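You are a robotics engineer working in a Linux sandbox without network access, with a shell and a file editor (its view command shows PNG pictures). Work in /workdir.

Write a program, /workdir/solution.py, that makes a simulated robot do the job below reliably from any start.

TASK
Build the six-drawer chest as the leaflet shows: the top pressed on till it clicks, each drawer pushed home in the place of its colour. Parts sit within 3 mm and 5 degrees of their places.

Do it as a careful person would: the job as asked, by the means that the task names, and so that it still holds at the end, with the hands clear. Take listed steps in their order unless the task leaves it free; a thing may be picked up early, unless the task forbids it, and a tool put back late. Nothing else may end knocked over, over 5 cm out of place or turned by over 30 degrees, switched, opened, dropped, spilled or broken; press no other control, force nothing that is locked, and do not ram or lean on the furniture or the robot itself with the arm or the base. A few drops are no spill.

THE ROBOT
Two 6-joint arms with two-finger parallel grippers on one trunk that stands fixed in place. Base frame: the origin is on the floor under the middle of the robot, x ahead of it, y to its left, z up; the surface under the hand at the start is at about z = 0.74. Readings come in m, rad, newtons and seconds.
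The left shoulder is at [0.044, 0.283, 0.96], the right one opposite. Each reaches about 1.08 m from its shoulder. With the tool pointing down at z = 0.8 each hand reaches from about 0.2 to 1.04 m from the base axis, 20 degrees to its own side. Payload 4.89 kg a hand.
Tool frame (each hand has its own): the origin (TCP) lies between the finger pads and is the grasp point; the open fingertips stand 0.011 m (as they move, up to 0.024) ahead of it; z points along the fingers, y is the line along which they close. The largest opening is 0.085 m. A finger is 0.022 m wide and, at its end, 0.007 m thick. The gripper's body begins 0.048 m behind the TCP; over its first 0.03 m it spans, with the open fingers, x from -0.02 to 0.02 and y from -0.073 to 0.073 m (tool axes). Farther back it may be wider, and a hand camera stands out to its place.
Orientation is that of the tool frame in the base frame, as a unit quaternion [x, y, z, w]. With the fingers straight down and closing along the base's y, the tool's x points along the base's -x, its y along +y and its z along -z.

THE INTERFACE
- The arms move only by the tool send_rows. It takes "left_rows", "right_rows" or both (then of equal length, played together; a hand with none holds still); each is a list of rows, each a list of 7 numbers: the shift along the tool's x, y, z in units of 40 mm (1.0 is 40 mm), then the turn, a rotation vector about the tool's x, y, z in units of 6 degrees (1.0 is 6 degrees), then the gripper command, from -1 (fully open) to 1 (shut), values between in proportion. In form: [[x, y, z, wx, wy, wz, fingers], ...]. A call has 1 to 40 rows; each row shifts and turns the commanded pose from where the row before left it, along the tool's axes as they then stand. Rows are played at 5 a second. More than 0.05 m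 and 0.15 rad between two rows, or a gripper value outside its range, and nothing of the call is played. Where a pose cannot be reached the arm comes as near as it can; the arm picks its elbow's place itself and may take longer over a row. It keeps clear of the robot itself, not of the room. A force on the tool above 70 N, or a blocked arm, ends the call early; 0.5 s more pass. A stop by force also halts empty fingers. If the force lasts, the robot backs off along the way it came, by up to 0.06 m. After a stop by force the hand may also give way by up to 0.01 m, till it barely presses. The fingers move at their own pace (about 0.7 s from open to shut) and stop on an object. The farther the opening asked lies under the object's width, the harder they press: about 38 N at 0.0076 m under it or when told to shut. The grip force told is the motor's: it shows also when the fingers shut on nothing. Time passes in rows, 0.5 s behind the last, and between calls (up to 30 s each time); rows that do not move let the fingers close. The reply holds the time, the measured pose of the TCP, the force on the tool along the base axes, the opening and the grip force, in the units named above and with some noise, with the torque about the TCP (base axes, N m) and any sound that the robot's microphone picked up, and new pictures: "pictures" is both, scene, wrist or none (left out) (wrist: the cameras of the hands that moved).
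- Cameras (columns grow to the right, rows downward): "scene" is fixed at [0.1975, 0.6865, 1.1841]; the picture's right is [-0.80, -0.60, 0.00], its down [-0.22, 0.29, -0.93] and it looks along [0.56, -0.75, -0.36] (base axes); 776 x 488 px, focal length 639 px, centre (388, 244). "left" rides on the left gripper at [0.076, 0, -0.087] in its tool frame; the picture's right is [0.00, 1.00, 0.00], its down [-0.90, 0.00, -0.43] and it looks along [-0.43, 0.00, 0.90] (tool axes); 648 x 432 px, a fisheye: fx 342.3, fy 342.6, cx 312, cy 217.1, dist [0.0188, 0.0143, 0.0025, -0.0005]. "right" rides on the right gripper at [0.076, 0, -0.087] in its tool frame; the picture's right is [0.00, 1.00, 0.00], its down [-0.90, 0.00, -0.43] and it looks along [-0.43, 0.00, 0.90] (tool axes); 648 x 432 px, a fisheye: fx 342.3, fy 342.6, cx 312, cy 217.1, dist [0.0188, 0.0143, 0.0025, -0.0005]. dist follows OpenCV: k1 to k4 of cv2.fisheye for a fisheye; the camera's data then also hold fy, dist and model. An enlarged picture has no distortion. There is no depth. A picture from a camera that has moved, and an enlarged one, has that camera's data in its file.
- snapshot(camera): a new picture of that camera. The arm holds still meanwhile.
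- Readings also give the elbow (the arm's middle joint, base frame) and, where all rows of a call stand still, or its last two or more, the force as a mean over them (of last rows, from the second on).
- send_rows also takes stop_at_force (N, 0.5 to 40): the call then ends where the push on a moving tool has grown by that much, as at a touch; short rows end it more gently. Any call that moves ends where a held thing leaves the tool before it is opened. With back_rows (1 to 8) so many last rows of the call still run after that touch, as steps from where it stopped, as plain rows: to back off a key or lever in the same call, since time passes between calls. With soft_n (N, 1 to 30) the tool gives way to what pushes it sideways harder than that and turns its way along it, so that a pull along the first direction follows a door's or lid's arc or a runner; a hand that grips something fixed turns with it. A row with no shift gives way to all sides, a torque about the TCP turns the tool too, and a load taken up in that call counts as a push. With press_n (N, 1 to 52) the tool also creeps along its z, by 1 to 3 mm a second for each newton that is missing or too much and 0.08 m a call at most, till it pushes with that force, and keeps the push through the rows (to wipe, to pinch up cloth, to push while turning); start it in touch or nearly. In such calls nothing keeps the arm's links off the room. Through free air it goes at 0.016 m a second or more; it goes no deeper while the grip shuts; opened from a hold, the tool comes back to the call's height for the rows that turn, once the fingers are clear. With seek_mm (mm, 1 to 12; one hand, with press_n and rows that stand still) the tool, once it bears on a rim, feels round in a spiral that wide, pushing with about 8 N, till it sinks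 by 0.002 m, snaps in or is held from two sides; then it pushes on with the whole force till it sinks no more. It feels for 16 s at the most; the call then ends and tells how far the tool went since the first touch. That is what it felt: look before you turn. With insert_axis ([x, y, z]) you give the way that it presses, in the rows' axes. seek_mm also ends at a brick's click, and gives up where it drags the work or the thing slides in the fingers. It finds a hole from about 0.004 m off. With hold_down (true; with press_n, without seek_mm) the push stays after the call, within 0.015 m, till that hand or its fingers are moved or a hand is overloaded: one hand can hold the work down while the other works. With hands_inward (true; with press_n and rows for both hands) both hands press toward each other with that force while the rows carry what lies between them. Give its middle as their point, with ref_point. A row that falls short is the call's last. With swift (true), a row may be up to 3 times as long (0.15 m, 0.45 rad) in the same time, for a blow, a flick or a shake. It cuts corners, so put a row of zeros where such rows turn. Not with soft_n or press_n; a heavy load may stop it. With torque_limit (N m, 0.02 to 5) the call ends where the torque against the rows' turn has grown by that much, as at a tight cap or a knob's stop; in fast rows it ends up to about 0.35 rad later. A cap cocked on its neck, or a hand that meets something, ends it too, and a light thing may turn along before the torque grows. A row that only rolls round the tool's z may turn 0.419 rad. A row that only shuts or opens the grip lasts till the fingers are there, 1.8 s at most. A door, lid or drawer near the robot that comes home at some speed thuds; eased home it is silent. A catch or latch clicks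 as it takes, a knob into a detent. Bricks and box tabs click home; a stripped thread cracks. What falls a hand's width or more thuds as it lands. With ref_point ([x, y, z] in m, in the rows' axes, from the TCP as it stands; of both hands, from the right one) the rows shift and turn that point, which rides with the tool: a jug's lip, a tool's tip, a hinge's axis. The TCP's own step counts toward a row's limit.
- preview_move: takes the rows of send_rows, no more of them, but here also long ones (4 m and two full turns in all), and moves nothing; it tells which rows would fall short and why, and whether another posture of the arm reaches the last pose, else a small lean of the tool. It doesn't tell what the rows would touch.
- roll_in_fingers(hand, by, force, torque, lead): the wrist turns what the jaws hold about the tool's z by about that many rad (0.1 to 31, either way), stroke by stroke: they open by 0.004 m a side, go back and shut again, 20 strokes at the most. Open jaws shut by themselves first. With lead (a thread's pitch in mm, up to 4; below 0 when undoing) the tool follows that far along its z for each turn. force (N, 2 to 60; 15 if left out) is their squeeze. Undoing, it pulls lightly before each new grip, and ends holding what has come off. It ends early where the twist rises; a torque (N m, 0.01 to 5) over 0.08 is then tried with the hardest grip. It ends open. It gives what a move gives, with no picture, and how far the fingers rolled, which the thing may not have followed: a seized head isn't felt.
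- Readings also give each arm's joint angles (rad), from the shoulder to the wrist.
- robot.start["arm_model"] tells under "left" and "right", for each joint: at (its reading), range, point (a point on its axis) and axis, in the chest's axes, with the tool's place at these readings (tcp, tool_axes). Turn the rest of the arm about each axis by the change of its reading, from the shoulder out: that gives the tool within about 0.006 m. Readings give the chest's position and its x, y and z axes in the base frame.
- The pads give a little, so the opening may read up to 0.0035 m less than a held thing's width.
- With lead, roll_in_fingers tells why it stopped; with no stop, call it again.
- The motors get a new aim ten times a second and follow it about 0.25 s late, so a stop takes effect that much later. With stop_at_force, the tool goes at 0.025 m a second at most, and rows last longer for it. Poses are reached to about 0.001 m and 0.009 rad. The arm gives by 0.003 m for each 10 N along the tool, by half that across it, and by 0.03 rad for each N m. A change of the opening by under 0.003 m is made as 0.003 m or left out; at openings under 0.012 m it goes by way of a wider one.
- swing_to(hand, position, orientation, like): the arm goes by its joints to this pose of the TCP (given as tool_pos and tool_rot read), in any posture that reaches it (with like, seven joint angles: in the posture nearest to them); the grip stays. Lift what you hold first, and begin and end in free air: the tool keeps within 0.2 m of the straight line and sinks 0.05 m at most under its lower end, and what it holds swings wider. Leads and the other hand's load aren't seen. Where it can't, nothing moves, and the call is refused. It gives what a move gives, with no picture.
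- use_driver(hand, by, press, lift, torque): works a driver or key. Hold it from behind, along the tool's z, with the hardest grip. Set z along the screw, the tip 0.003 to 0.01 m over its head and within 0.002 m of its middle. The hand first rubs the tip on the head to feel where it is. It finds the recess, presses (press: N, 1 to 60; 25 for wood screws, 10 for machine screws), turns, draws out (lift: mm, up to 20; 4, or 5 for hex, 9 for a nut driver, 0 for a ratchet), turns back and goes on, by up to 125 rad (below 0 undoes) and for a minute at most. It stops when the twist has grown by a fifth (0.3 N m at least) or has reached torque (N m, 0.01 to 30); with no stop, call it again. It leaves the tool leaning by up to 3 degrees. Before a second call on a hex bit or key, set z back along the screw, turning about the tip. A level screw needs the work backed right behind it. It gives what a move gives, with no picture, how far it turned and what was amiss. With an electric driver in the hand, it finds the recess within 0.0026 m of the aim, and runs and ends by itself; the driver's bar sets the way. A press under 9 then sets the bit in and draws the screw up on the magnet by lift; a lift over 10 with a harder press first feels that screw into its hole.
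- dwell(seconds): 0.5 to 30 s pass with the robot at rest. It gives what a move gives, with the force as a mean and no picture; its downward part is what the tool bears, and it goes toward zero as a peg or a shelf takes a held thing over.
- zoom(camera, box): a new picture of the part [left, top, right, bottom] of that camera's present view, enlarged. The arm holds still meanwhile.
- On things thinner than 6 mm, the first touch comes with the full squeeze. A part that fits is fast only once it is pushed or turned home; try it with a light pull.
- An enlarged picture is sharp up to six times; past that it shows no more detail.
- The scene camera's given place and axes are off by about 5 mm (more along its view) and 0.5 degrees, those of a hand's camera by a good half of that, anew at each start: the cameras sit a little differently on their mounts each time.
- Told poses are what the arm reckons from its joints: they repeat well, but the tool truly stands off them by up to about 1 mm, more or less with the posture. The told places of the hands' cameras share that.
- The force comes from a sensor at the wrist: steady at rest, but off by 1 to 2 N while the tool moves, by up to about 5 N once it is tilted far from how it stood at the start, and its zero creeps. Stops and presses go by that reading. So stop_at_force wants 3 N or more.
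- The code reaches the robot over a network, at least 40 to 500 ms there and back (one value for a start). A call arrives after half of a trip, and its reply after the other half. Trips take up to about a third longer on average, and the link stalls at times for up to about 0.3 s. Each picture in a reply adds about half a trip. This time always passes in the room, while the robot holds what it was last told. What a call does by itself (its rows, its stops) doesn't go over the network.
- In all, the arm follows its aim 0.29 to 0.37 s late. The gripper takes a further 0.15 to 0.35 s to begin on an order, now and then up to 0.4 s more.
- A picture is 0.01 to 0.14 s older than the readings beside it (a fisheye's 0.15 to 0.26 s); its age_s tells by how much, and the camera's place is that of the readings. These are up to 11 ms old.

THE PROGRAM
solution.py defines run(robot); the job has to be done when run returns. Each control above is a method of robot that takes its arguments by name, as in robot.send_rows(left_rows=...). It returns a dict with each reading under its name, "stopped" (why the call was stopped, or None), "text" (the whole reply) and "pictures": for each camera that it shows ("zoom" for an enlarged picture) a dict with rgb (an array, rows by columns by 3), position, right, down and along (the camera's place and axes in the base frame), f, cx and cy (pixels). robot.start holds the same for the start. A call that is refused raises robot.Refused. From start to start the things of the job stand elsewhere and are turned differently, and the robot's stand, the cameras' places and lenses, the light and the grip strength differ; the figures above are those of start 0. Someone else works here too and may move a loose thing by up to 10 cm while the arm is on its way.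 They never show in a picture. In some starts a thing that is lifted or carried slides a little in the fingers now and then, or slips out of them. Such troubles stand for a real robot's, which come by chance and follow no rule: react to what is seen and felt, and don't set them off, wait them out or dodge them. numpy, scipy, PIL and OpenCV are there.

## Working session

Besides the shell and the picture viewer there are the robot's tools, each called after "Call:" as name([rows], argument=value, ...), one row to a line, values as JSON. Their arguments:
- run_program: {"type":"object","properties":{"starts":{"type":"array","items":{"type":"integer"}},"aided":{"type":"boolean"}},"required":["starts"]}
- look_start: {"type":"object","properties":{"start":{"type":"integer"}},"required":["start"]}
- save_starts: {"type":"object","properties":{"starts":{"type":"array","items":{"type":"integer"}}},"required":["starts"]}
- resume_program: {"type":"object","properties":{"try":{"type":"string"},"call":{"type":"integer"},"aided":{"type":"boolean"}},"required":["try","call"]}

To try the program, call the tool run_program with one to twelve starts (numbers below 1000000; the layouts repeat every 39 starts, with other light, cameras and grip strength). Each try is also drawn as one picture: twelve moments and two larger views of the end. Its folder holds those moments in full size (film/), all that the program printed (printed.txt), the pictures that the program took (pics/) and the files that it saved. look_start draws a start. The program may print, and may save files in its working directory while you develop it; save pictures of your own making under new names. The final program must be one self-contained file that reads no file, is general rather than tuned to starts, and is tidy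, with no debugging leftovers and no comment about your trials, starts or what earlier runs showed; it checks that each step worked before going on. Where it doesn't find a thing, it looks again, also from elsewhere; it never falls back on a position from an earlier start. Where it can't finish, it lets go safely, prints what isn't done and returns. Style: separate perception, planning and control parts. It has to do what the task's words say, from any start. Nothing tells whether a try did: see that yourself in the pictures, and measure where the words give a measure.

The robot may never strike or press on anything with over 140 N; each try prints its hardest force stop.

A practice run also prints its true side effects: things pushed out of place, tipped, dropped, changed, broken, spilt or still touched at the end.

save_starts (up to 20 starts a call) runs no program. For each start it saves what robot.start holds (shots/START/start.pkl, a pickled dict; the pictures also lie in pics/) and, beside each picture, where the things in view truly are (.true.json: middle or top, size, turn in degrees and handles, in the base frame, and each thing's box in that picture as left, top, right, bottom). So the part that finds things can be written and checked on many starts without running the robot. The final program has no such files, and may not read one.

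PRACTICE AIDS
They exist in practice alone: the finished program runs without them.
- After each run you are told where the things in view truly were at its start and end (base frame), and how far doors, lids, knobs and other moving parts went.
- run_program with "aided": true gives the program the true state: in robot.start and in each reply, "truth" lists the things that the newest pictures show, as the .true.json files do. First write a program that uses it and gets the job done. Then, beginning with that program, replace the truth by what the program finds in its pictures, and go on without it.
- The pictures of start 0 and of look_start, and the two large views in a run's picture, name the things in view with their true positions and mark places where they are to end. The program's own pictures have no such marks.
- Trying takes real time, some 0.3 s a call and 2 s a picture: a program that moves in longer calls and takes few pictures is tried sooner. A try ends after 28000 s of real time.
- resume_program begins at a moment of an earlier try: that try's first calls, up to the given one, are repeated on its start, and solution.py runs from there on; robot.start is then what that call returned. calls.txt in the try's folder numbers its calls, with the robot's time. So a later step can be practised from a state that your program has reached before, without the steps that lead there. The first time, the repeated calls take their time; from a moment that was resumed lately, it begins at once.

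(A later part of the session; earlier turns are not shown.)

```bash
cd /workdir; cat src/p0_geometry.py src/p1_shapes.py
```

```text
"""Builds the six-drawer chest from its kit, in the order of the leaflet.

Lengths are in millimetres, angles in degrees, forces in newtons. A pose is a 4x4 matrix in the
robot's base frame unless it is said to be relative to something else.

The parts of the program: geometry, the kit's and the gripper's shapes, perception, planning,
control, and the job itself.
"""
import contextlib
import copy
import functools
import itertools
from dataclasses import dataclass

import cv2
import numpy as np
from scipy.spatial.transform import Rotation


class Trouble(Exception):
    """A step did not work; the message says what was seen or felt."""


class Lost(Trouble):
    """The part is no longer in the fingers."""

    def __init__(self, part, hand, taken_from):
        super().__init__(f"the {part.name} slipped out of the {hand} hand")
        self.part, self.taken_from = part, taken_from


# ======================================================================================
# Geometry
# ======================================================================================

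def pose(position=(0, 0, 0), rotation=np.eye(3)):
    matrix = np.eye(4)
    matrix[:3, :3], matrix[:3, 3] = rotation, position
    return matrix


def shift(x=0.0, y=0.0, z=0.0):
    return pose((x, y, z))


def turn(x=0.0, y=0.0, z=0.0):
    return pose(rotation=Rotation.from_rotvec([x, y, z], degrees=True).as_matrix())


def inverse(matrix):
    return pose(-matrix[:3, 3] @ matrix[:3, :3], matrix[:3, :3].T)


def about(pivot, motion):
    """The motion, done about a pivot instead of the origin."""
    return pose(pivot) @ motion @ pose(-np.asarray(pivot, float))


def transform(matrix, points):
    return np.asarray(points, float) @ matrix[:3, :3].T + matrix[:3, 3]


def offset(start, end):
    """The shift and the rotation vector from one pose to another, in the axes of the first."""
    step = inverse(start) @ end
    return step[:3, 3], Rotation.from_matrix(step[:3, :3]).as_rotvec(degrees=True)


def unit(vectors):
    return vectors / (np.linalg.norm(vectors, axis=-1, keepdims=True) + 1e-9)


def heading(matrix):
    return np.degrees(np.arctan2(matrix[1, 0], matrix[0, 0]))


def wrap(angle):
    return (angle + 180) % 360 - 180


def spread(half_width, step):
    """Evenly spaced values about zero."""
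    count = int(round(half_width / step))
    return np.arange(-count, count + 1) * float(step)


def grid(*values):
    """All combinations of the values, one to a row."""
    return np.array(list(itertools.product(*values)), float)


def tool_pose(point, yaw, pitch):
    """Fingers down at the point, leaning by pitch toward the direction yaw and closing across it."""
    return pose(point) @ turn(z=yaw) @ turn(y=180 - pitch)


CORNER_SIGNS = grid((-1, 1), (-1, 1), (-1, 1))


class Boxes:
    """A set of oriented boxes."""

    def __init__(self, centres, axes, halves):
        self.centres, self.axes, self.halves = centres, axes, halves

    @staticmethod
    def spanning(spans):
        """Boxes given by their x, y and z ranges."""
        spans = np.array(spans, float).reshape(-1, 3, 2)
        return Boxes(spans.mean(2), np.tile(np.eye(3), (len(spans), 1, 1)), np.ptp(spans, axis=2) / 2)

    @staticmethod
    def joined(sets):
        sets = [Boxes.spanning([]), *sets]
        return Boxes(*(np.concatenate([getattr(boxes, field) for boxes in sets])
                       for field in ("centres", "axes", "halves")))

    def at(self, matrix):
        return Boxes(transform(matrix, self.centres), matrix[:3, :3] @ self.axes, self.halves)

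    def corners(self):
        reach = np.einsum("nij,nkj->nki", self.axes, self.halves[:, None] * CORNER_SIGNS)
        return (self.centres[:, None] + reach).reshape(-1, 3)

    def distances(self, points):
        """A lower bound on how far each point lies outside all the boxes."""
        local = np.einsum("mij,nmi->nmj", self.axes, points[:, None] - self.centres)
        return (np.abs(local) - self.halves).max(2).min(1)

    def hide(self, points, eye):
        """Which of the points the boxes hide from the eye."""
        hidden = np.zeros(len(points), bool)
        rays = points - eye
        for centre, axes, half in zip(self.centres, self.axes, self.halves - 0.04):
            origin = (eye - centre) @ axes
            pace = 1 / (axes.T @ rays.T + 1e-9)
            first, second = (-half - origin)[:, None] * pace, (half - origin)[:, None] * pace
            enter, leave = np.minimum(first, second).max(0), np.maximum(first, second).min(0)
            hidden |= (enter < leave) & (enter > 0) & (enter < 1)
        return hidden

    def clearance(self, other, enough=60.0):
        """A lower bound on the distance to other boxes, by separating axes; negative on overlap."""
        between = other.centres[None] - self.centres[:, None]
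        along = np.abs(np.einsum("mij,nmi->nmj", other.axes, between)) - other.halves
        near = along.max(2, initial=-np.inf) - np.linalg.norm(self.halves, axis=1)[:, None] < enough
        mine, theirs = np.nonzero(near)
        if not len(mine):
            return enough
        own, foreign = self.axes[mine].swapaxes(1, 2), other.axes[theirs].swapaxes(1, 2)
        crossed = np.cross(own[:, :, None], foreign[:, None]).reshape(-1, 9, 3)
        axes = np.concatenate([own, foreign, crossed], 1)
        length = np.linalg.norm(axes, axis=2)
        gaps = (np.abs(axes @ between[mine, theirs][..., None])
                - np.abs(axes @ self.axes[mine]) @ self.halves[mine][..., None]
                - np.abs(axes @ other.axes[theirs]) @ other.halves[theirs][..., None])[..., 0]
        gaps = np.where(length > 1e-3, gaps / np.maximum(length, 1e-3), -np.inf)
        return min(gaps.max(1).min(), enough)
# ======================================================================================
# Shapes of the kit's parts and of the gripper
# ======================================================================================

def sharp_edges(spans, step=2.0):
    """Points along the edges of a union of boxes.

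    Each row holds a point, the edge's direction, the normals of the two faces that meet there,
    and 1 where the edge is convex.
    """
    spans = np.sort(np.array(spans, float), axis=2)
    low, high = spans[..., 0], spans[..., 1]
    axes = np.eye(3)
    rows = []
    for span, axis, ends in itertools.product(spans, range(3), itertools.product((0, 1), repeat=2)):
        across = [(axis + 1) % 3, (axis + 2) % 3]
        count = int(np.ptp(span[axis]) / step)
        points = np.zeros((count, 3))
        points[:, axis] = span[axis, 0] + (np.arange(count) + 0.5) / max(count, 1) * np.ptp(span[axis])
        points[:, across] = span[across, ends]
        sides = np.array([(a * axes[across[0]], b * axes[across[1]]) for a in (-1, 1) for b in (-1, 1)])
        probes = (points[:, None] + 0.03 * sides.sum(1))[:, :, None]
        filled = ((probes > low) & (probes < high)).all(3).any(2)
        for point, quarters in zip(points, filled):
            if quarters.sum() == 1:
                rows.append([*point, *axes[axis], *-sides[quarters.argmax()].ravel(), 1])
            elif quarters.sum() == 3:
                rows.append([*point, *axes[axis], *sides[quarters.argmin()].ravel(), 0])
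    return np.unique(np.round(rows, 3), axis=0)


def both_sides(spans):
    """The boxes and their mirror images across y = 0."""
    return [(x, (side * y[0], side * y[1]), z) for x, y, z in spans for side in (-1, 1)]


def corner_frames(boxes):
    """A pose at each corner of the boxes' larger faces, with x and y along the two edges."""
    frames = []
    for centre, half, signs in ((*box, signs) for box in zip(boxes.centres, boxes.halves) for signs in CORNER_SIGNS):
        for first, second in itertools.permutations(-np.diag(signs)[half > 14], 2):
            frames.append(pose(centre + signs * half, np.array([first, second, np.cross(first, second)]).T))
    return np.array(frames)


class Shape:
    """A kind of part.

    spans are its sharp-edged boxes and rounded those whose edges show less exactly in a picture;
    chamfered tells which points of the edges a chamfer takes away; hull stands for it in clearance
    checks; inner points lie in one plane and have its look, grey, white or tinted, from any side;
    marks are points and directions of edges that only one of its two ends has; pinches are boxes
    that the fingers can squeeze, each along one axis; half a turn about a symmetric axis changes nothing.
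    """

    def __init__(self, name, spans, inner, rounded=(), hull=None, marks=(), chamfered=None, look="grey",
                 pinches=(), symmetric=()):
        self.name, self.look, self.pinches = name, look, pinches
        self.solid = Boxes.spanning([*spans, *rounded])
        self.hull = Boxes.spanning(hull) if hull else self.solid
        self.inner = grid(*inner)
        self.centre = self.inner.mean(0)
        self.normal = 1.0 * (np.ptp(self.inner, axis=0) == 0)
        self.marks = np.array(marks, float).reshape(-1, 6)
        edges = sharp_edges(spans)
        if chamfered:
            edges = edges[~chamfered(edges[:, 0], np.abs(edges[:, 1]), edges[:, 2])]
        self.edges = np.vstack([edges[:, :6], self.marks])
        self.all_edges = np.vstack([self.edges, sharp_edges(rounded)[:, :6]]) if rounded else self.edges
        convex = edges[edges[:, 12] > 0]
        self.outline = convex[np.random.default_rng(0).permutation(len(convex))[:240]]
        self.corners = corner_frames(self.hull)
        self.half_turns = [about(self.hull.centres[0], turn(*180 * axis)) for axis in np.eye(3)]
        self.symmetries = [np.eye(4), *(self.half_turns[axis] for axis in symmetric)]


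TABLE_HEIGHT = 740.0
BOARD_THICKNESS = 12.0
FLOOR = 10.0                        # top of the frame's base
POST_TOP = 130.0
POST_ROWS = (-65.8, 0.0, 65.8)
FRONT = -61.35                      # face of the front posts
COLUMNS = (32.9, -32.9)             # middles of the left and the right opening
RIB_TOPS = (48.0, 89.0)
SHELF_THICKNESS = 3.0
LIP = 5.0                           # hangs down from a shelf's front edge
RISER_HEIGHT = 12.0                 # shelves lie this high above the kit's board
RACK_HEIGHT = 20.0


def frame_shape():
    """The frame; its origin is under the middle of its base, and x points to its back."""
    posts, mouth = (FLOOR, POST_TOP), (FLOOR, POST_TOP - 2)
    base = ((-61.3, 61.3), (-79.8, 79.8), (0, FLOOR))
    spans, hull = [base], [base]
    for y, (outer, wide, narrow, inner) in itertools.product(
            POST_ROWS, ((FRONT, -52.7, -51.9, -45.85), (52.35, 49.7, 48.85, 42.85))):
        hull.append(((outer, inner), (y - 4.5, y + 4.5), posts))
        spans += [((outer, wide), (y - 4.5, y + 4.5), posts), ((wide, narrow), (y - 2.92, y + 2.92), mouth)]
        for side in (-1, 1):
            spans += [((wide, inner), (y + side * 2.92, y + side * 4.5), posts),
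                      ((narrow, inner), (y + side * 2.07, y + side * 2.92), mouth)]
    spans += both_sides([((48.35, 61.35), (75.75, 79.8), posts), ((48.35, 52.55), (70.3, 75.75), posts),
                         ((56.65, 61.35), (70.3, 75.75), posts)])
    pins_and_blocks = both_sides([((-59.8, -54.8), (63.3, 68.3), (POST_TOP, POST_TOP + 8)),
                                  ((-71, -62), (68, 89), (0, 8)), ((-62, -50), (80.3, 89), (0, 8)),
                                  ((62, 71), (68, 89), (0, 8)), ((50, 62), (80.3, 89), (0, 8))])
    hull += both_sides([((48.35, 61.35), (70.3, 79.8), posts)]) + pins_and_blocks
    return Shape("frame", spans, ((-45, 0, 45), (-55, -25, 25, 55), (FLOOR,)), pins_and_blocks, hull)


FRAME = frame_shape()

# The two kinds of plate have their origin in the middle of the lower edge and x along it.
UPRIGHT_BODY = ((-44, 44), (-4.5, 4.5), (1.3, 118))
UPRIGHT = Shape(
    "upright",
    [UPRIGHT_BODY, ((-50, 50), (-1.5, 1.5), (1.3, 118)),
     *(((-42.5, 42.5), (-9.5, 9.5), (z - 4.3, z - 1.8)) for z in (38, 79)),
     *(((-41, 41), (-8.1, 8.1), (z - 1.8, z)) for z in (38, 79))],
    inner=((-38, 0, 38), (0,), (50, 85, 112)), rounded=[((-48, 48), (-0.5, 0.5), (0, 1.3))],
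    chamfered=lambda x, y, z: (y < 9) & (y > 4.4) & np.isclose(z % 41, 36.2), symmetric=[2],
    pinches=[(UPRIGHT_BODY, 1), (((-41, 41), (-9.5, 9.5), (33.7, 79)), 2)])
BACK_SHEET = ((-75.5, 75.5), (-1.5, 1.5), (0, 118))
BACK = Shape("back sheet", [BACK_SHEET], inner=((-65, 0, 65), (0,), (50, 85, 112)),
             pinches=[(BACK_SHEET, 1)], symmetric=[0, 1, 2])

TOP_PLATE, HANDLE = ((-61.4, 61.4), (-79.8, 79.8), (0, 3)), ((-8.4, 5.6), (-40, 40), (26, 36))
TOP = Shape(
    "top", [TOP_PLATE], inner=((-50, 0, 50), (-68, -30, 30, 68), (3,)),
    rounded=[HANDLE, *both_sides([((-6.4, 3.6), (27, 37), (3, 26))])], pinches=[(HANDLE, 0), (TOP_PLATE, 2)],
    marks=[(-57.3 + 3 * np.cos(a), y + 3 * np.sin(a), z, -np.sin(a), np.cos(a), 0)
           for y in (-65.8, 65.8) for z in (0, 3) for a in np.radians(np.arange(0, 360, 30))])

# Shelves and drawers have their origin at the lower front edge of what slides in, and x to the back.
SHELF_PLATE, SHELF_LIP = ((0, 114), (-27.6, 27.6), (0, SHELF_THICKNESS)), ((0, 2), (-27.6, 27.6), (-LIP, 0))
SHELF = Shape(
    "shelf", [SHELF_PLATE, SHELF_LIP], pinches=[(SHELF_PLATE, 1), (SHELF_PLATE, 2), (SHELF_LIP, 0)],
    inner=((8, 40, 74, 106), (-20, 0, 20), (SHELF_THICKNESS,)), look="white",
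    chamfered=lambda x, y, z: (x > 109) & (y > 23),
    marks=[(110 + 4 * t, side * (27.6 - 2.3 * t), z, 0.867, -side * 0.498, 0)
           for side in (-1, 1) for z in (0, SHELF_THICKNESS) for t in (0.35, 0.5, 0.65)])
KNOB = ((-18.4, -2.4), (-9, 9), (13, 23))
DRAWER_BODY, DRAWER_FRONT = ((0, 112), (-26.9, 26.9), (0, 30)), ((-2.4, 0), (-29.75, 29.75), (0, 36))
DRAWER_BACK, DRAWER_SIDES = ((106, 112), (-26.9, 26.9), (3, 30)), both_sides([((0, 106), (24.4, 26.9), (3, 30))])
DRAWER = Shape(
    "drawer", [((0, 112), (-26.9, 26.9), (0, 3)), DRAWER_BACK, DRAWER_FRONT, *DRAWER_SIDES],
    inner=((6, 38, 72, 104), (-20, 0, 20), (22,)), rounded=[KNOB], hull=[DRAWER_BODY, DRAWER_FRONT, KNOB],
    look="tinted", chamfered=lambda x, y, z: (x > 107) & (y > 23),
    pinches=[(DRAWER_BODY, 1), (DRAWER_BODY, 2), *((side, 1) for side in DRAWER_SIDES)])
DRAWER_COLOURS = ("red", "yellow", "blue")
KIT = {DRAWER: 6, UPRIGHT: 3, BACK: 1, TOP: 1, SHELF: 4}

# The board, the racks and the risers, relative to the parts that come on them.
STANDS = {FRAME: [((-231, 109), (-430, 430), (-BOARD_THICKNESS, 0))],
          UPRIGHT: both_sides([((-30, 30), (5, 15), (0, RACK_HEIGHT))]),
          BACK: both_sides([((-41, 41), (2, 12), (0, RACK_HEIGHT))]),
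          SHELF: [((18, 102), (-17, 17), (-RISER_HEIGHT, 0))]}
# The leaflet leans back on a stand; this is the space around it, relative to its drawing of the finished chest.
LEAFLET = Boxes.spanning([((-42, 150), (-250, 190), (-70, 285))]).at(turn(y=28))


@dataclass(eq=False)
class Body:
    """One part, where it was last seen."""
    shape: Shape
    pose: np.ndarray
    colour: str = "grey"
    seat: np.ndarray = None         # its place relative to the frame, once it is built in

    @property
    def name(self):
        return self.shape.name if self.colour == "grey" else f"{self.colour} {self.shape.name}"

    @property
    def centre(self):
        return transform(self.pose, self.shape.centre)

    @property
    def hull(self):
        return self.shape.hull.at(self.pose)

    @property
    def solid(self):
        return self.shape.solid.at(self.pose)


def assembled(parts):
    """The shape of the frame with parts built in; of theirs, it has the edges that have no play."""
    shape = copy.copy(FRAME)
    shape.solid = Boxes.joined([FRAME.solid, *(part.shape.solid.at(part.seat) for part in parts)])
    for part in parts:
        if part.shape in (TOP, SHELF):
            edges = part.shape.edges[part.shape.edges[:, 4] > 0.999]
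            shape.edges = np.vstack([shape.edges, edges + (*part.seat[:3, 3], 0, 0, 0)])
    return shape


FULL_OPENING = 85.2


def fingertip(opening):
    """How far the fingertips stand ahead of the TCP; they swing on links of 57 mm."""
    return 57 * np.sqrt(1 - (opening / 114 - 0.096) ** 2) - 32.2


def gripper_boxes(opening):
    """The gripper with its camera and the wrist behind it, in the tool frame."""
    inner, tip = opening / 2, fingertip(opening)
    width = np.interp(opening, (0, 21, 59, 85), (63, 66, 70, 76))
    fingers = both_sides([((-11, 11), (inner, inner + 7.5), (tip - 6, tip)),
                          ((-11, 11), (inner, inner + 13.5), (tip - 38, tip - 6)),
                          ((-15, 15), (inner, inner + 22), (tip - 45, tip - 38)),
                          ((-20, 20), (inner, inner + 34), (-48, tip - 45))])
    return Boxes.spanning(fingers + [
        ((-20, 20), (-width, width), (-78, -48)), ((-32, 32), (-width, width), (-103, -78)),
        ((-40, 40), (-40, 40), (-182, -103)), ((-60, 60), (-60, 60), (-302, -182)),
        ((-58, -33), (-19, 19), (-122, -82)),
        ((63, 102), (-16, 16), (-118, -81)), ((30, 63), (-16, 16), (-118, -97))])
```

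```bash
cd /workdir; cat src/p2_perception.py
```

```text
# ======================================================================================
# Perception
# ======================================================================================

def told_pose(picture):
    axes = np.array([picture["right"], picture["down"], picture["along"]]).T
    return pose(1000 * np.asarray(picture["position"]), Rotation.from_matrix(axes).as_matrix())


def colour_masks(rgb):
    """Where a picture is clearly red, yellow or blue; where it is tinted so, even under glare; where grey or white."""
    red, green, blue = cv2.GaussianBlur(rgb, (0, 0), 0.8).astype(np.float32).transpose(2, 0, 1) + 4
    masks = {"red": (red > 1.55 * green) & (blue > 0.6 * green) & (red > 1.4 * blue),
             "yellow": (red < 1.7 * green) & (blue < 0.58 * green),
             "blue": (blue > 1.3 * red) & (blue > 1.15 * green),
             "grey": (red < 1.3 * blue) & (blue < 1.45 * red)}
    masks["tinted"] = (masks["red"] | (blue < 0.68 * green) | ((red > 1.12 * green) & (blue > 0.9 * green))
                       | ((blue > 1.14 * red) & (blue > 1.06 * green)))
    masks["white"] = masks["grey"] & (blue > min(np.median(red), 150))
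    return masks


class Camera:
    """The camera on one hand, and how it truly sits on its mount."""

    def __init__(self, robot, hand, tool):
        self.robot, self.hand = robot, hand
        self.lens = robot.snapshot(camera=hand)["pictures"][hand]
        self.on_tool = inverse(tool) @ told_pose(self.lens)
        self.mount_error = np.eye(4)

    def fisheye_pixels(self, tool, points):
        local = transform(inverse(tool @ self.on_tool @ self.mount_error), points)
        radius = np.hypot(local[:, 0], local[:, 1]) + 1e-9
        angle = np.arctan2(radius, local[:, 2])
        bent = angle * np.polyval([*self.lens["dist"][::-1], 1], angle ** 2)
        focal, centre = (self.lens["f"], self.lens["fy"]), (self.lens["cx"], self.lens["cy"])
        return local[:, :2] * (bent / radius)[:, None] * focal + centre

    def look(self, tool, points, blockers):
        """An enlarged picture of the points, as far as they are in view."""
        height, width = self.lens["rgb"].shape[:2]
        pixels = np.clip(self.fisheye_pixels(tool, points), 0, (width, height))
        low, high = pixels.min(0), pixels.max(0)
        size = np.minimum(np.maximum(high - low + 12, 64), (width, height))
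        corner = np.clip((low + high - size) / 2, 0, (width, height) - size)
        box = [int(value) for value in (*corner, *(corner + size))]
        return View(self.robot.zoom(camera=self.hand, box=box)["pictures"]["zoom"], self, blockers)


class View:
    """An undistorted picture with its camera's pose, and the grippers that may stand in it."""

    DIRECTIONS = 8

    def __init__(self, picture, camera, blockers):
        self.rgb, self.camera, self.blockers = np.ascontiguousarray(picture["rgb"]), camera, blockers
        self.focal, self.centre = picture["f"], np.array([picture["cx"], picture["cy"]])
        self.told = told_pose(picture)
        self.arm_error = np.eye(4)
        self.colours = colour_masks(self.rgb)
        self._tones, self._distances = {}, None

    @property
    def pose(self):
        return self.told @ self.camera.mount_error @ self.arm_error

    def project(self, points):
        """The points' pixels, and whether they lie within the picture."""
        local = transform(inverse(self.pose), points)
        pixels = self.focal * local[..., :2] / np.maximum(local[..., 2:], 1) + self.centre
        inside = (local[..., 2] > 20) & (pixels > 4).all(-1) & (pixels < np.array(self.rgb.shape[1::-1]) - 4).all(-1)
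        return pixels, inside

    def ray(self, pixel):
        return unit(np.insert((pixel - self.centre) / self.focal, 2, 1, axis=-1) @ self.pose[:3, :3].T)

    def tones(self, blur):
        """The picture, smoothed, on a scale where dark and light edges count alike."""
        if blur not in self._tones:
            self._tones[blur] = cv2.GaussianBlur(20 * np.sqrt(self.rgb.astype(np.float32) + 8), (0, 0), blur)
        return self._tones[blur]

    def edge_distances(self):
        """For each direction of edge, how far each pixel lies from such an edge."""
        if self._distances is None:
            slopes = np.array([cv2.Sobel(self.tones(1.0), cv2.CV_32F, *order) for order in ((1, 0), (0, 1))])
            strongest = (slopes ** 2).sum(0).argmax(2)[None, ..., None]
            across, down = np.take_along_axis(slopes, strongest, 3)[..., 0]
            edges = cv2.Canny(across.astype(np.int16), down.astype(np.int16), 16, 28, L2gradient=True) > 0
            direction = np.degrees(np.arctan2(down, across)) + 90
            self._distances = np.array([
                cv2.distanceTransform(np.uint8(~(edges & (np.abs(wrap(2 * (direction - angle))) < 44))), cv2.DIST_L2, 3)
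                for angle in np.arange(self.DIRECTIONS) * 180 / self.DIRECTIONS])
        return self._distances

    def corners(self):
        """Where two straight edges meet: the ray to each such corner, and the normals of the planes through its edges."""
        tones = np.uint8(np.clip(self.tones(0.6) - 70, 0, 255))
        found = [cv2.createLineSegmentDetector().detect(tones[..., channel].copy())[0] for channel in (0, 2)]
        ends = np.vstack([np.zeros((0, 1, 4)), *(each for each in found if each is not None)]).reshape(-1, 2, 2) + 0.5
        ends = ends[np.linalg.norm(ends[:, 1] - ends[:, 0], axis=1) > 18]
        ends = np.vstack([ends, ends[:, ::-1]])
        along = unit(ends[:, 1] - ends[:, 0])
        meeting = np.linalg.norm(ends[:, None, 0] - ends[:, 0], axis=2) < 13
        pairs = np.argwhere(meeting & (along @ (along[:, ::-1] * (1, -1)).T > 0.3))
        planes = unit(np.cross(self.ray(ends[:, 0]), self.ray(ends[:, 1])))[pairs]
        return unit(np.cross(planes[:, 0], planes[:, 1])), planes

    def edges_across(self, pixels, normals, reach, blur):
        """The strongest edges along each normal: their offsets in pixels, and their strengths up to 1."""
        steps = np.arange(-reach, reach + 1)
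        profile = 0
        for aside in (-2, 0, 2):
            spots = pixels + aside * normals[:, ::-1] * (1, -1) - 0.5
            spots = np.float32(spots[:, None] + steps[:, None] * normals[:, None])
            profile = profile + cv2.remap(self.tones(blur), spots[..., 0], spots[..., 1], cv2.INTER_LINEAR,
                                          borderMode=cv2.BORDER_REPLICATE) / 3
        slope = np.linalg.norm(profile[:, 2:] - profile[:, :-2], axis=2) / 2
        before, here, after = slope[:, :-2], slope[:, 1:-1], slope[:, 2:]
        peak = (here > before) & (here >= after) & (here > 1.8 / np.sqrt(blur))
        offsets = steps[2:-2] + peak * 0.5 * (before - after) / np.minimum(before - 2 * here + after, -1e-6)
        strengths = peak * here / (here + 5)
        best = np.argsort(-strengths, axis=1)[:, :6]
        return np.take_along_axis(offsets, best, 1), np.take_along_axis(strengths, best, 1)


class Sighting:
    """The edges of one body that one view should show."""

    def __init__(self, view, body, others, edges=None):
        self.view, self.body = view, body
        edges = body.shape.edges if edges is None else edges
        edges = edges[view.project(transform(body.pose, edges[:, :3]))[1]]
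        solids = Boxes.joined([view.blockers, *(each.solid for each in {body, *others})])
        self.edges = edges[~solids.hide(transform(body.pose, edges[:, :3]), view.pose[:3, 3])]

    def measure(self, scale):
        """Looks for edges within a few times scale of where the body's pose puts them.

        Gives for each edge point its place, the direction in space across the edge, the offsets
        of the edges found along it, their strengths and how exactly they can be told.
        """
        view = self.view
        points = transform(self.body.pose, self.edges[:, :3])
        rays = points - view.pose[:3, 3]
        across = np.cross(rays, self.edges[:, 3:] @ self.body.pose[:3, :3].T)
        across /= np.linalg.norm(across, axis=1, keepdims=True) + 1e-9
        normals = across @ view.pose[:3, :2]
        normals /= np.linalg.norm(normals, axis=1, keepdims=True) + 1e-9
        pixels, inside = view.project(points)
        density = np.maximum(((view.project(points + 0.01 * across)[0] - pixels) * normals).sum(1) / 0.01, 0.05)
        typical = scale * np.median(density)
        offsets, strengths = view.edges_across(pixels, normals, int(max(6, 3 * typical + 3)), max(1, round(typical / 4)))
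        return points, across, offsets / density[:, None], strengths * inside[:, None], np.maximum(scale, 0.6 / density)


def count_edges(body, views, others, edges, scale):
    """How many edge points of a body the views show where its pose puts them, and how many they should show."""
    found = total = 0
    for view in views:
        sighting = Sighting(view, body, others, edges)
        if len(sighting.edges):
            _, _, offsets, strengths, widths = sighting.measure(scale)
            found += ((np.abs(offsets) < 1.6 * widths[:, None]) & (strengths > 0)).any(1).sum()
            total += len(offsets)
    return found, total


def support(body, views, others=(), edges=None, least=0.3):
    """The share of the body's visible edges that the views bear out.

    It is lessened where less than the share least of all the edges is visible.
    """
    edges = body.shape.edges if edges is None else edges
    found, total = count_edges(body, views, others, edges, 0.2)
    return found / max(total, least * len(edges))


def refine(views, bodies, freedom, scales, others=(), arm_error=(0.5, 0.05), mount_error=None):
    """Moves bodies so that their edges fall on those in the views.

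    freedom maps each body that may move to the spreads of its shift and turn (own axes) and the
    point that it turns about; the other bodies only help to place the views. Each view may be
    off by arm_error, and with mount_error the cameras' mounts are calibrated as well.
    """
    priors = {body: spreads for body, (spreads, _) in freedom.items()}
    priors.update({view: np.repeat(arm_error, 3) for view in views})
    if mount_error:
        priors.update({view.camera: np.repeat(mount_error, 3) for view in views})
    slots = {key: slice(6 * index, 6 * index + 6) for index, key in enumerate(priors)}
    stiffness = np.concatenate(list(priors.values())) ** -2.0
    total = np.zeros(len(stiffness))
    for view in views:
        view.arm_error = np.eye(4)

    def leverage(matrix, points, across):
        return np.hstack([across @ matrix[:3, :3],
                          np.radians(np.cross(points - matrix[:3, 3], across) @ matrix[:3, :3])])

    for stage, scale in enumerate(scales):
        if stage % 3 == 0:
            sightings = [Sighting(view, body, [*bodies, *others]) for view in views for body in bodies]
            sightings = [sighting for sighting in sightings if len(sighting.edges)]
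        if not sightings:
            return
        blocks = []
        for sighting in sightings:
            view, body = sighting.view, sighting.body
            points, across, *found = sighting.measure(scale)
            slopes = np.zeros((len(points), len(total)))
            if body in freedom:
                slopes[:, slots[body]] = leverage(body.pose @ pose(freedom[body][1]), points, across)
            for key in {view, view.camera} & set(slots):
                slopes[:, slots[key]] = -leverage(view.pose, points, across)
            blocks.append((slopes, *found))
        step = robust_step(*map(np.concatenate, zip(*blocks)), stiffness, total)
        total += step
        for key, slot in slots.items():
            motion = pose(step[slot][:3]) @ turn(*step[slot][3:])
            if key in freedom:
                key.pose = key.pose @ about(freedom[key][1], motion)
            elif key in views:
                key.arm_error = key.arm_error @ motion
            else:
                key.mount_error = key.mount_error @ motion


def robust_step(slopes, offsets, strengths, widths, stiffness, total):
    """Least squares in which each edge point leans on the found edges that suit it best."""
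    step = np.zeros(len(total))
    for _ in range(8):
        shares = strengths * np.exp(-0.5 * ((offsets - (slopes @ step)[:, None]) / widths[:, None]) ** 2)
        shares /= shares.sum(1, keepdims=True) + 0.05
        weights = 0.1 / widths ** 2      # neighbouring points on an edge are far from independent
        normal = slopes.T @ (slopes * (weights * shares.sum(1))[:, None]) + np.diag(stiffness)
        step = np.linalg.solve(normal, slopes.T @ (weights * (shares * offsets).sum(1)) - stiffness * total)
    return step


def placed(points, poses):
    """The points under each of many poses."""
    return points @ poses[:, :3, :3].swapaxes(1, 2) + poses[:, None, :3, 3]


def colour_scores(shape, poses, view):
    """For each pose, the share of the shape's inner points that have its look."""
    pixels, inside = view.project(placed(shape.inner, poses))
    pixels = np.where(inside[..., None], pixels, 0).astype(int)
    return (view.colours[shape.look][pixels[..., 1], pixels[..., 0]] & inside).mean(1)


def outline_scores(outline, poses, view, tolerance):
    """For each pose, how much of the outline lies within tolerance of an edge that runs the same way."""
    pixels, inside = view.project(placed(outline[:, :3], poses))
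    along = view.project(placed(outline[:, :3] + outline[:, 3:6], poses))[0] - pixels
    rays = (view.pose[:3, 3] - poses[:, None, :3, 3]) @ poses[:, :3, :3] - outline[:, :3]
    facing = np.einsum("npk,pfk->npf", rays, outline[:, 6:12].reshape(-1, 2, 3)).max(2) > 0
    direction = np.rint(np.arctan2(along[..., 1], along[..., 0]) / np.pi * View.DIRECTIONS).astype(int)
    pixels = np.where(inside[..., None], pixels, 0).astype(int)
    apart = view.edge_distances()[direction % View.DIRECTIONS, pixels[..., 1], pixels[..., 0]]
    apart = apart * np.linalg.norm(rays[:, :1], axis=2) / view.focal
    return (np.exp(-0.5 * (apart / tolerance) ** 2) * (inside & facing)).sum(1) / (facing.sum(1) + 1)


def rank_poses(shape, poses, views, by_all=False):
    """The more promising of many poses, best first.

    Each is judged by the view that suits it best, or by all that face it; then two at least must.
    """
    def scores(score):
        table = np.zeros((len(views), len(poses)))
        for view, row in zip(views, table):
            shown = np.flatnonzero(view.project(placed(shape.centre[None], poses)[:, 0])[1])
            if by_all:
                shown = shown[faces(view, shape, poses[shown])]
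            for batch in np.array_split(shown, len(shown) // 2000 + 1):
                row[batch] = score(poses[batch], view) + 1e-6
        return table.sum(0) / np.maximum((table > 0).sum(0), 2) if by_all else table.max(0)

    poses = poses[scores(lambda batch, view: colour_scores(shape, batch, view)) >= 0.6]
    for points in (24, 200):
        order = np.argsort(-scores(lambda batch, view: outline_scores(shape.outline[:points], batch, view, 2.5)))
        poses = poses[order[:6000]]
    return poses


def faces(view, shape, poses):
    """For each pose, whether the view has most of the shape in it, and not edge-on."""
    points = placed(shape.inner, poses)
    slant = (unit(points.mean(1) - view.pose[:3, 3]) * (poses[:, :3, :3] @ shape.normal)).sum(1)
    return (view.project(points)[1].mean(1) > 0.6) & (np.abs(slant) > 0.2)


def distinct(shape, poses, apart):
    """Yields the poses in their order, but for those that lie near an earlier one."""
    while len(poses):
        yield poses[0]
        ends = placed(shape.inner[[0, -1]], poses)
        poses = poses[np.linalg.norm(ends - ends[0], axis=2).max(1) > apart]


def level_poses(shape, views, middle, half_size, yaws):
    """Level poses at the height of middle, all over a region, wherever the views show the shape's look."""
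    spots = grid(spread(half_size[0], 4), spread(half_size[1], 4), (0,)) + middle
    coloured = np.zeros(len(spots), bool)
    for view in views:
        pixels, inside = view.project(spots + (0, 0, shape.centre[2]))
        pixels = np.where(inside[:, None], pixels, 0).astype(int)
        coloured |= cv2.dilate(np.uint8(view.colours[shape.look]), np.ones((9, 9)))[pixels[:, 1], pixels[:, 0]] & inside > 0
    turned = np.array([turn(z=yaw) @ shift(*-shape.centre[:2]) for yaw in yaws])
    poses = np.repeat(turned[None], coloured.sum(), 0)
    poses[..., :3, 3] += spots[coloured, None]
    return poses.reshape(-1, 4, 4)


COARSE_TO_FINE = (3, 2, 1.3, 0.8, 0.5, 0.3, 0.2)
FIXED = 1e-3
LYING = (6, 6, 1.0, FIXED, FIXED, 6)
STANDING = (6, 6, 1.0, 1.5, 0.3, 6)
FOUND = 0.6                         # the least support of a part that counts as seen
FOUND_LEVEL = {DRAWER: 0.68, SHELF: 0.8, TOP: 0.8}      # less may mean that such a part does not lie level


def resting_freedom(body):
    return {body: (STANDING if body.shape in (UPRIGHT, BACK) else LYING, body.shape.centre * (1, 1, 0))}


def showing(body, views):
    return [view for view in views if view.project(transform(body.pose, body.shape.inner))[1].mean() > 0.6]


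def fit_resting(body, views, others, arm_error=(0.5, 0.05)):
    """Refines the pose of a part that rests on the board; gives its support."""
    views = showing(body, views)
    refine(views, [body], resting_freedom(body), COARSE_TO_FINE, others, arm_error)
    return support(body, views, others)


def fit_to_chest(part, spreads, pivot, starts, chest, views, others):
    """Refines where a part and the chest are, one against the other; gives the part's support.

    The starting poses are tried in turn till one fits well; else the best is kept.
    """
    freedom = {part: (spreads, pivot), chest: ((1, 1, 0.6, FIXED, FIXED, 0.4), (0, 0, 0))}
    datum, fits = chest.pose, []
    for start in starts:
        part.pose, chest.pose = start, datum
        refine(views, [part, chest], freedom, (*COARSE_TO_FINE, 0.12, 0.12), others)
        fits.append((support(part, views, [chest, *others], least=0.08), part.pose, chest.pose))
        if fits[-1][0] >= 0.8:
            break
    debug_print("    fits", [round(float(fit[0]), 2) for fit in fits])  # DBG
    rating, part.pose, chest.pose = max(fits, key=lambda fit: fit[0])
    return rating


def fit_held(part, tool, outward, chest, views, others):
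    """Fits a held part, which can slide along the pads and turn about their normal, but hardly otherwise.

    The holding hand's own camera has a pinched sheet edge-on, and alone tells nothing of such a slide.
    """
    def starts():
        yield expected
        turned = np.array([about(in_part[:3, 3], turn(*angle * normal)) for angle in spread(30, 2)])
        slid = np.array([pose(way) for way in grid(spread(60, 3), spread(15, 3)) @ (np.cross(normal, outward), outward)])
        poses = expected @ (turned[:, None] @ slid).reshape(-1, 4, 4)
        scores = sum(outline_scores(part.shape.outline[:120], poses, view, 1.5) for view in views)
        yield from itertools.islice(distinct(part.shape, poses[np.argsort(-scores)], 5), 5)

    expected, in_part = part.pose, inverse(part.pose) @ tool
    normal = np.abs(in_part[:3, 1]).round()
    edge_on = len(views) == 1 and part.shape in (BACK, TOP, SHELF) and normal @ part.shape.normal
    slide, twist = (FIXED, FIXED) if edge_on else (3.0, 4.0)
    spreads = (*np.where(normal, 0.4, slide), *np.where(normal, twist, 0.6))
    return fit_to_chest(part, spreads, in_part[:3, 3], [expected] if edge_on else starts(), chest, views, others)


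def fit_inserted(part, seat, outward, distances, chest, views, others):
    """Fits a part that stands out of its seat by about one of the distances."""
    starts = [chest.pose @ seat @ pose(distance * outward) for distance in distances]
    spreads = (*np.maximum((0.5, 1.0, 0.3), 4 * np.abs(outward)), 0.6, 0.6, 0.8)
    return fit_to_chest(part, spreads, part.shape.centre, starts, chest, views, others)


def drawer_colour(body, views):
    inside = transform(body.pose, grid(range(2, 112, 4), range(-26, 27, 4), (15,)))
    votes = np.zeros(len(DRAWER_COLOURS))
    for view in views:
        pixels, shown = view.project(inside)
        columns, rows = pixels[shown].astype(int).T
        votes += [view.colours[colour][rows, columns].sum() for colour in DRAWER_COLOURS]
    return DRAWER_COLOURS[votes.argmax()]


def find(shape, views, poses, count, others=(), likely=(), arm_error=(0.5, 0.05)):
    """Up to count parts of one kind that rest at the likely poses or near any of the others, where no other part does."""
    def outside(body):
        return poses[body.hull.distances(placed(shape.centre[None], poses)[:, 0]) > 7]

    for other in others:
        poses = outside(other)
    poses, found = np.array([*likely, *rank_poses(shape, poses, views)]), []
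    for _ in range(count + len(likely) + 6):
        if len(found) == count or not len(poses):
            break
        guesses = [Body(shape, poses[0])]
        if shape is DRAWER:
            guesses += [Body(shape, poses[0] @ about(shape.centre + (x, 0, 0), turn(z=180))) for x in (-1.5, 1)]
        fits = [fit_resting(guess, views, others, arm_error) for guess in guesses]
        body = guesses[np.argmax(fits)]
        debug_print("  candidate", body.name, describe(body.pose), np.round(fits, 2))  # DBG
        ends = placed(shape.inner[[0, -1]], poses)
        poses = poses[np.linalg.norm(ends - ends[0], axis=2).max(1) > 12]
        if max(fits) >= FOUND_LEVEL.get(shape, FOUND) and stands_free(body, [*others, *found]):
            identify(body, views, others)
            found.append(body)
            poses = outside(body)
    return found


def stands_free(body, others):
    """Whether a body takes up no space that others do."""
    return body.solid.clearance(Boxes.joined(other.solid for other in others)) > -2.5


def identify(body, views, others):
    """Tells a drawer's colour, and the front of a top or a shelf."""
    if body.shape is DRAWER:
        body.colour = drawer_colour(body, views)
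    elif len(body.shape.marks):
        right_way_round(body, views, others)


def space_corners(views):
    """A pose at each right-angled corner that the views agree on, with x and y along its edges."""
    frames, corners = [np.zeros((0, 4, 4))], {view: view.corners() for view in views}
    for first, second in itertools.permutations(views, 2):
        (rays, planes), (other_rays, other_planes) = corners[first], corners[second]
        base = second.pose[:3, 3] - first.pose[:3, 3]
        if not 40 < np.linalg.norm(base) < 450:
            continue
        mine, theirs = np.nonzero(np.abs(unit(np.cross(rays, base)) @ other_rays.T) < 0.004)
        rays, planes, other_rays, other_planes = rays[mine], planes[mine], other_rays[theirs], other_planes[theirs]
        across = np.cross(rays, other_rays)
        depths = (np.cross(base, other_rays) * across).sum(1) / ((across ** 2).sum(1) + 1e-9)
        # The edge whose two planes cross more steeply fixes the other one, which is square to it.
        crossed = np.cross(planes, other_planes)
        steepness = np.linalg.norm(crossed, axis=2, keepdims=True)
        edges = unit(np.where(steepness > steepness[:, ::-1], crossed, np.cross(crossed[:, ::-1], planes)))
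        edges *= np.sign((np.cross(rays[:, None], edges) * planes).sum(2, keepdims=True))
        agreement = (unit(np.cross(other_rays[:, None], edges)) * other_planes).sum(2).min(1)
        good = (depths > 150) & (depths < 750) & (steepness.max((1, 2)) > 0.1) & (agreement > np.cos(np.radians(3)))
        frames.append([pose(first.pose[:3, 3] + depth * ray, np.array([*pair, np.cross(*pair)]).T)
                       for depth, ray, pair in zip(depths[good], rays[good], edges[good])] or frames[0])
    frames = np.concatenate(frames)
    cells = np.rint(frames[:, :3] * (8, 8, 0, 1 / 3)).reshape(-1, 12)
    _, firsts, votes = np.unique(cells, axis=0, return_index=True, return_counts=True)
    return frames[firsts[votes > 1]]


def fit_fallen(body, views, others):
    """Refines the pose of a part that may lie anyhow; gives its support, which needs its length and its width."""
    views = [view for view in views if faces(view, body.shape, body.pose[None])[0]]
    if len(views) < 2:
        return 0.0
    refine(views, [body], {body: ((6,) * 6, body.shape.centre)}, COARSE_TO_FINE, others)
    edges = body.shape.edges
    return np.sqrt(np.prod([support(body, views, others, edges[edges[:, 3 + axis] > 0.999], least=0.6)
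                            for axis in np.flatnonzero(body.shape.normal == 0)]))


def fallen_candidates(shape, views, corners, others):
    """What may be a fallen part with one of the corners; each is given with its support."""
    poses = (corners[:, None] @ np.linalg.inv(shape.corners)).reshape(-1, 4, 4)
    poses = rank_poses(shape, poses[placed(shape.inner, poses)[..., 2].min(1) > TABLE_HEIGHT - 3], views, by_all=True)
    for _ in range(6):
        if len(poses):
            body = Body(shape, poses[0])
            rating = fit_fallen(body, views, others)
            debug_print("  fallen?", body.name, describe(body.pose), round(rating, 2), stands_free(body, others))  # DBG
            if rating > FOUND - 0.15 and stands_free(body, others):
                yield rating, body
            middles, normals = placed(shape.hull.centres[:1], poses)[:, 0], poses[:, :3, :3] @ shape.normal
            poses = poses[(np.linalg.norm(middles - middles[0], axis=1) > 10) | (np.abs(normals @ normals[0]) < 0.97)]


def right_way_up(body, views, others):
    """Fits a fallen part, whose outline is much the same four ways round; gives its support."""
    def evidence(guess):
        rating = fit_fallen(guess, views, others)
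        found, total = count_edges(guess, views, others, shape.all_edges, 0.4)
        debug_print("  way up", describe(guess.pose), round(rating, 2), found, total - found)  # DBG
        return 2 * found - total, rating, guess.pose

    shape = body.shape
    fit_fallen(body, views, others)
    guesses = [Body(shape, body.pose @ motion) for motion in (np.eye(4), *shape.half_turns)]
    _, rating, best = max(map(evidence, guesses), key=lambda each: each[0])
    body.pose = max((best @ motion for motion in shape.symmetries), key=lambda each: each[0, 0] + 2 * each[2, 2])
    identify(body, views, others)
    return rating


def right_way_round(body, views, others):
    """Turns a top or a shelf end for end if its marks show at the other end; tells if they showed."""
    reversed_pose = body.pose @ about(body.shape.centre, turn(z=180))
    ratings = [support(Body(body.shape, each), views, others, body.shape.marks, least=0.5)
               for each in (body.pose, reversed_pose)]
    debug_print("  marks", body.name, np.round(ratings, 2))  # DBG
    if ratings[1] > ratings[0] + 0.25:
        body.pose = reversed_pose
    return abs(ratings[1] - ratings[0]) > 0.25


def read_leaflet(view, least_fill):
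    """Finds the drawing of the finished chest: six fronts in two columns, two of each colour.

    Gives the colours by row from the bottom and by column from the left, and the drawing's
    pixel; or None.
    """
    masks = np.array([view.colours[colour] for colour in DRAWER_COLOURS])
    coloured = cv2.morphologyEx(np.uint8(masks.any(0)), cv2.MORPH_OPEN, np.ones((2, 2)))
    joint = int(view.focal / 100) + 1
    count, labels = cv2.connectedComponents(cv2.dilate(coloured, np.ones((joint, joint))))
    up = view.pose[2, :2] / np.linalg.norm(view.pose[2, :2])
    right = np.array([-up[1], up[0]])
    best_fill, best = least_fill, None
    for label in range(1, count):
        pixels = np.argwhere((labels == label) & (coloured > 0))[:, ::-1]
        if len(pixels) < 250 or not masks[:, pixels[:, 1], pixels[:, 0]].any(1).all():
            continue
        corners = [pixels[np.argmax(pixels @ (across * right + height * up))]
                   for across, height in ((-1, -1), (1, -1), (1, 1), (-1, 1))]
        if not 0.8 < np.linalg.norm(corners[1] - corners[0]) / (np.linalg.norm(corners[3] - corners[0]) + 1) < 2.2:
            continue
        warp = cv2.getPerspectiveTransform(np.float32(corners), np.float32([(0, 0), (60, 0), (60, 60), (0, 60)]))
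        fills = np.array([cv2.warpPerspective(np.float32(mask), warp, (60, 60)).reshape(3, 20, 2, 30).mean((1, 3))
                          for mask in masks])
        winners = fills.argmax(0)
        fill = (2 * fills.max(0) - fills.sum(0)).min()
        debug_print("  leaflet cluster", pixels.mean(0).round(), len(pixels), winners.tolist(), round(fill, 2))  # DBG
        if fill > best_fill and (np.bincount(winners.ravel(), minlength=3) == 2).all():
            best_fill, best = fill, ([[DRAWER_COLOURS[index] for index in row] for row in winners], np.mean(corners, 0))
    return best


def triangulate(sightlines):
    """The point nearest to some lines, each given by a point and a direction."""
    across = [np.eye(3) - np.outer(direction, direction) for _, direction in sightlines]
    return np.linalg.solve(sum(across), sum(matrix @ point for matrix, (point, _) in zip(across, sightlines)))
```

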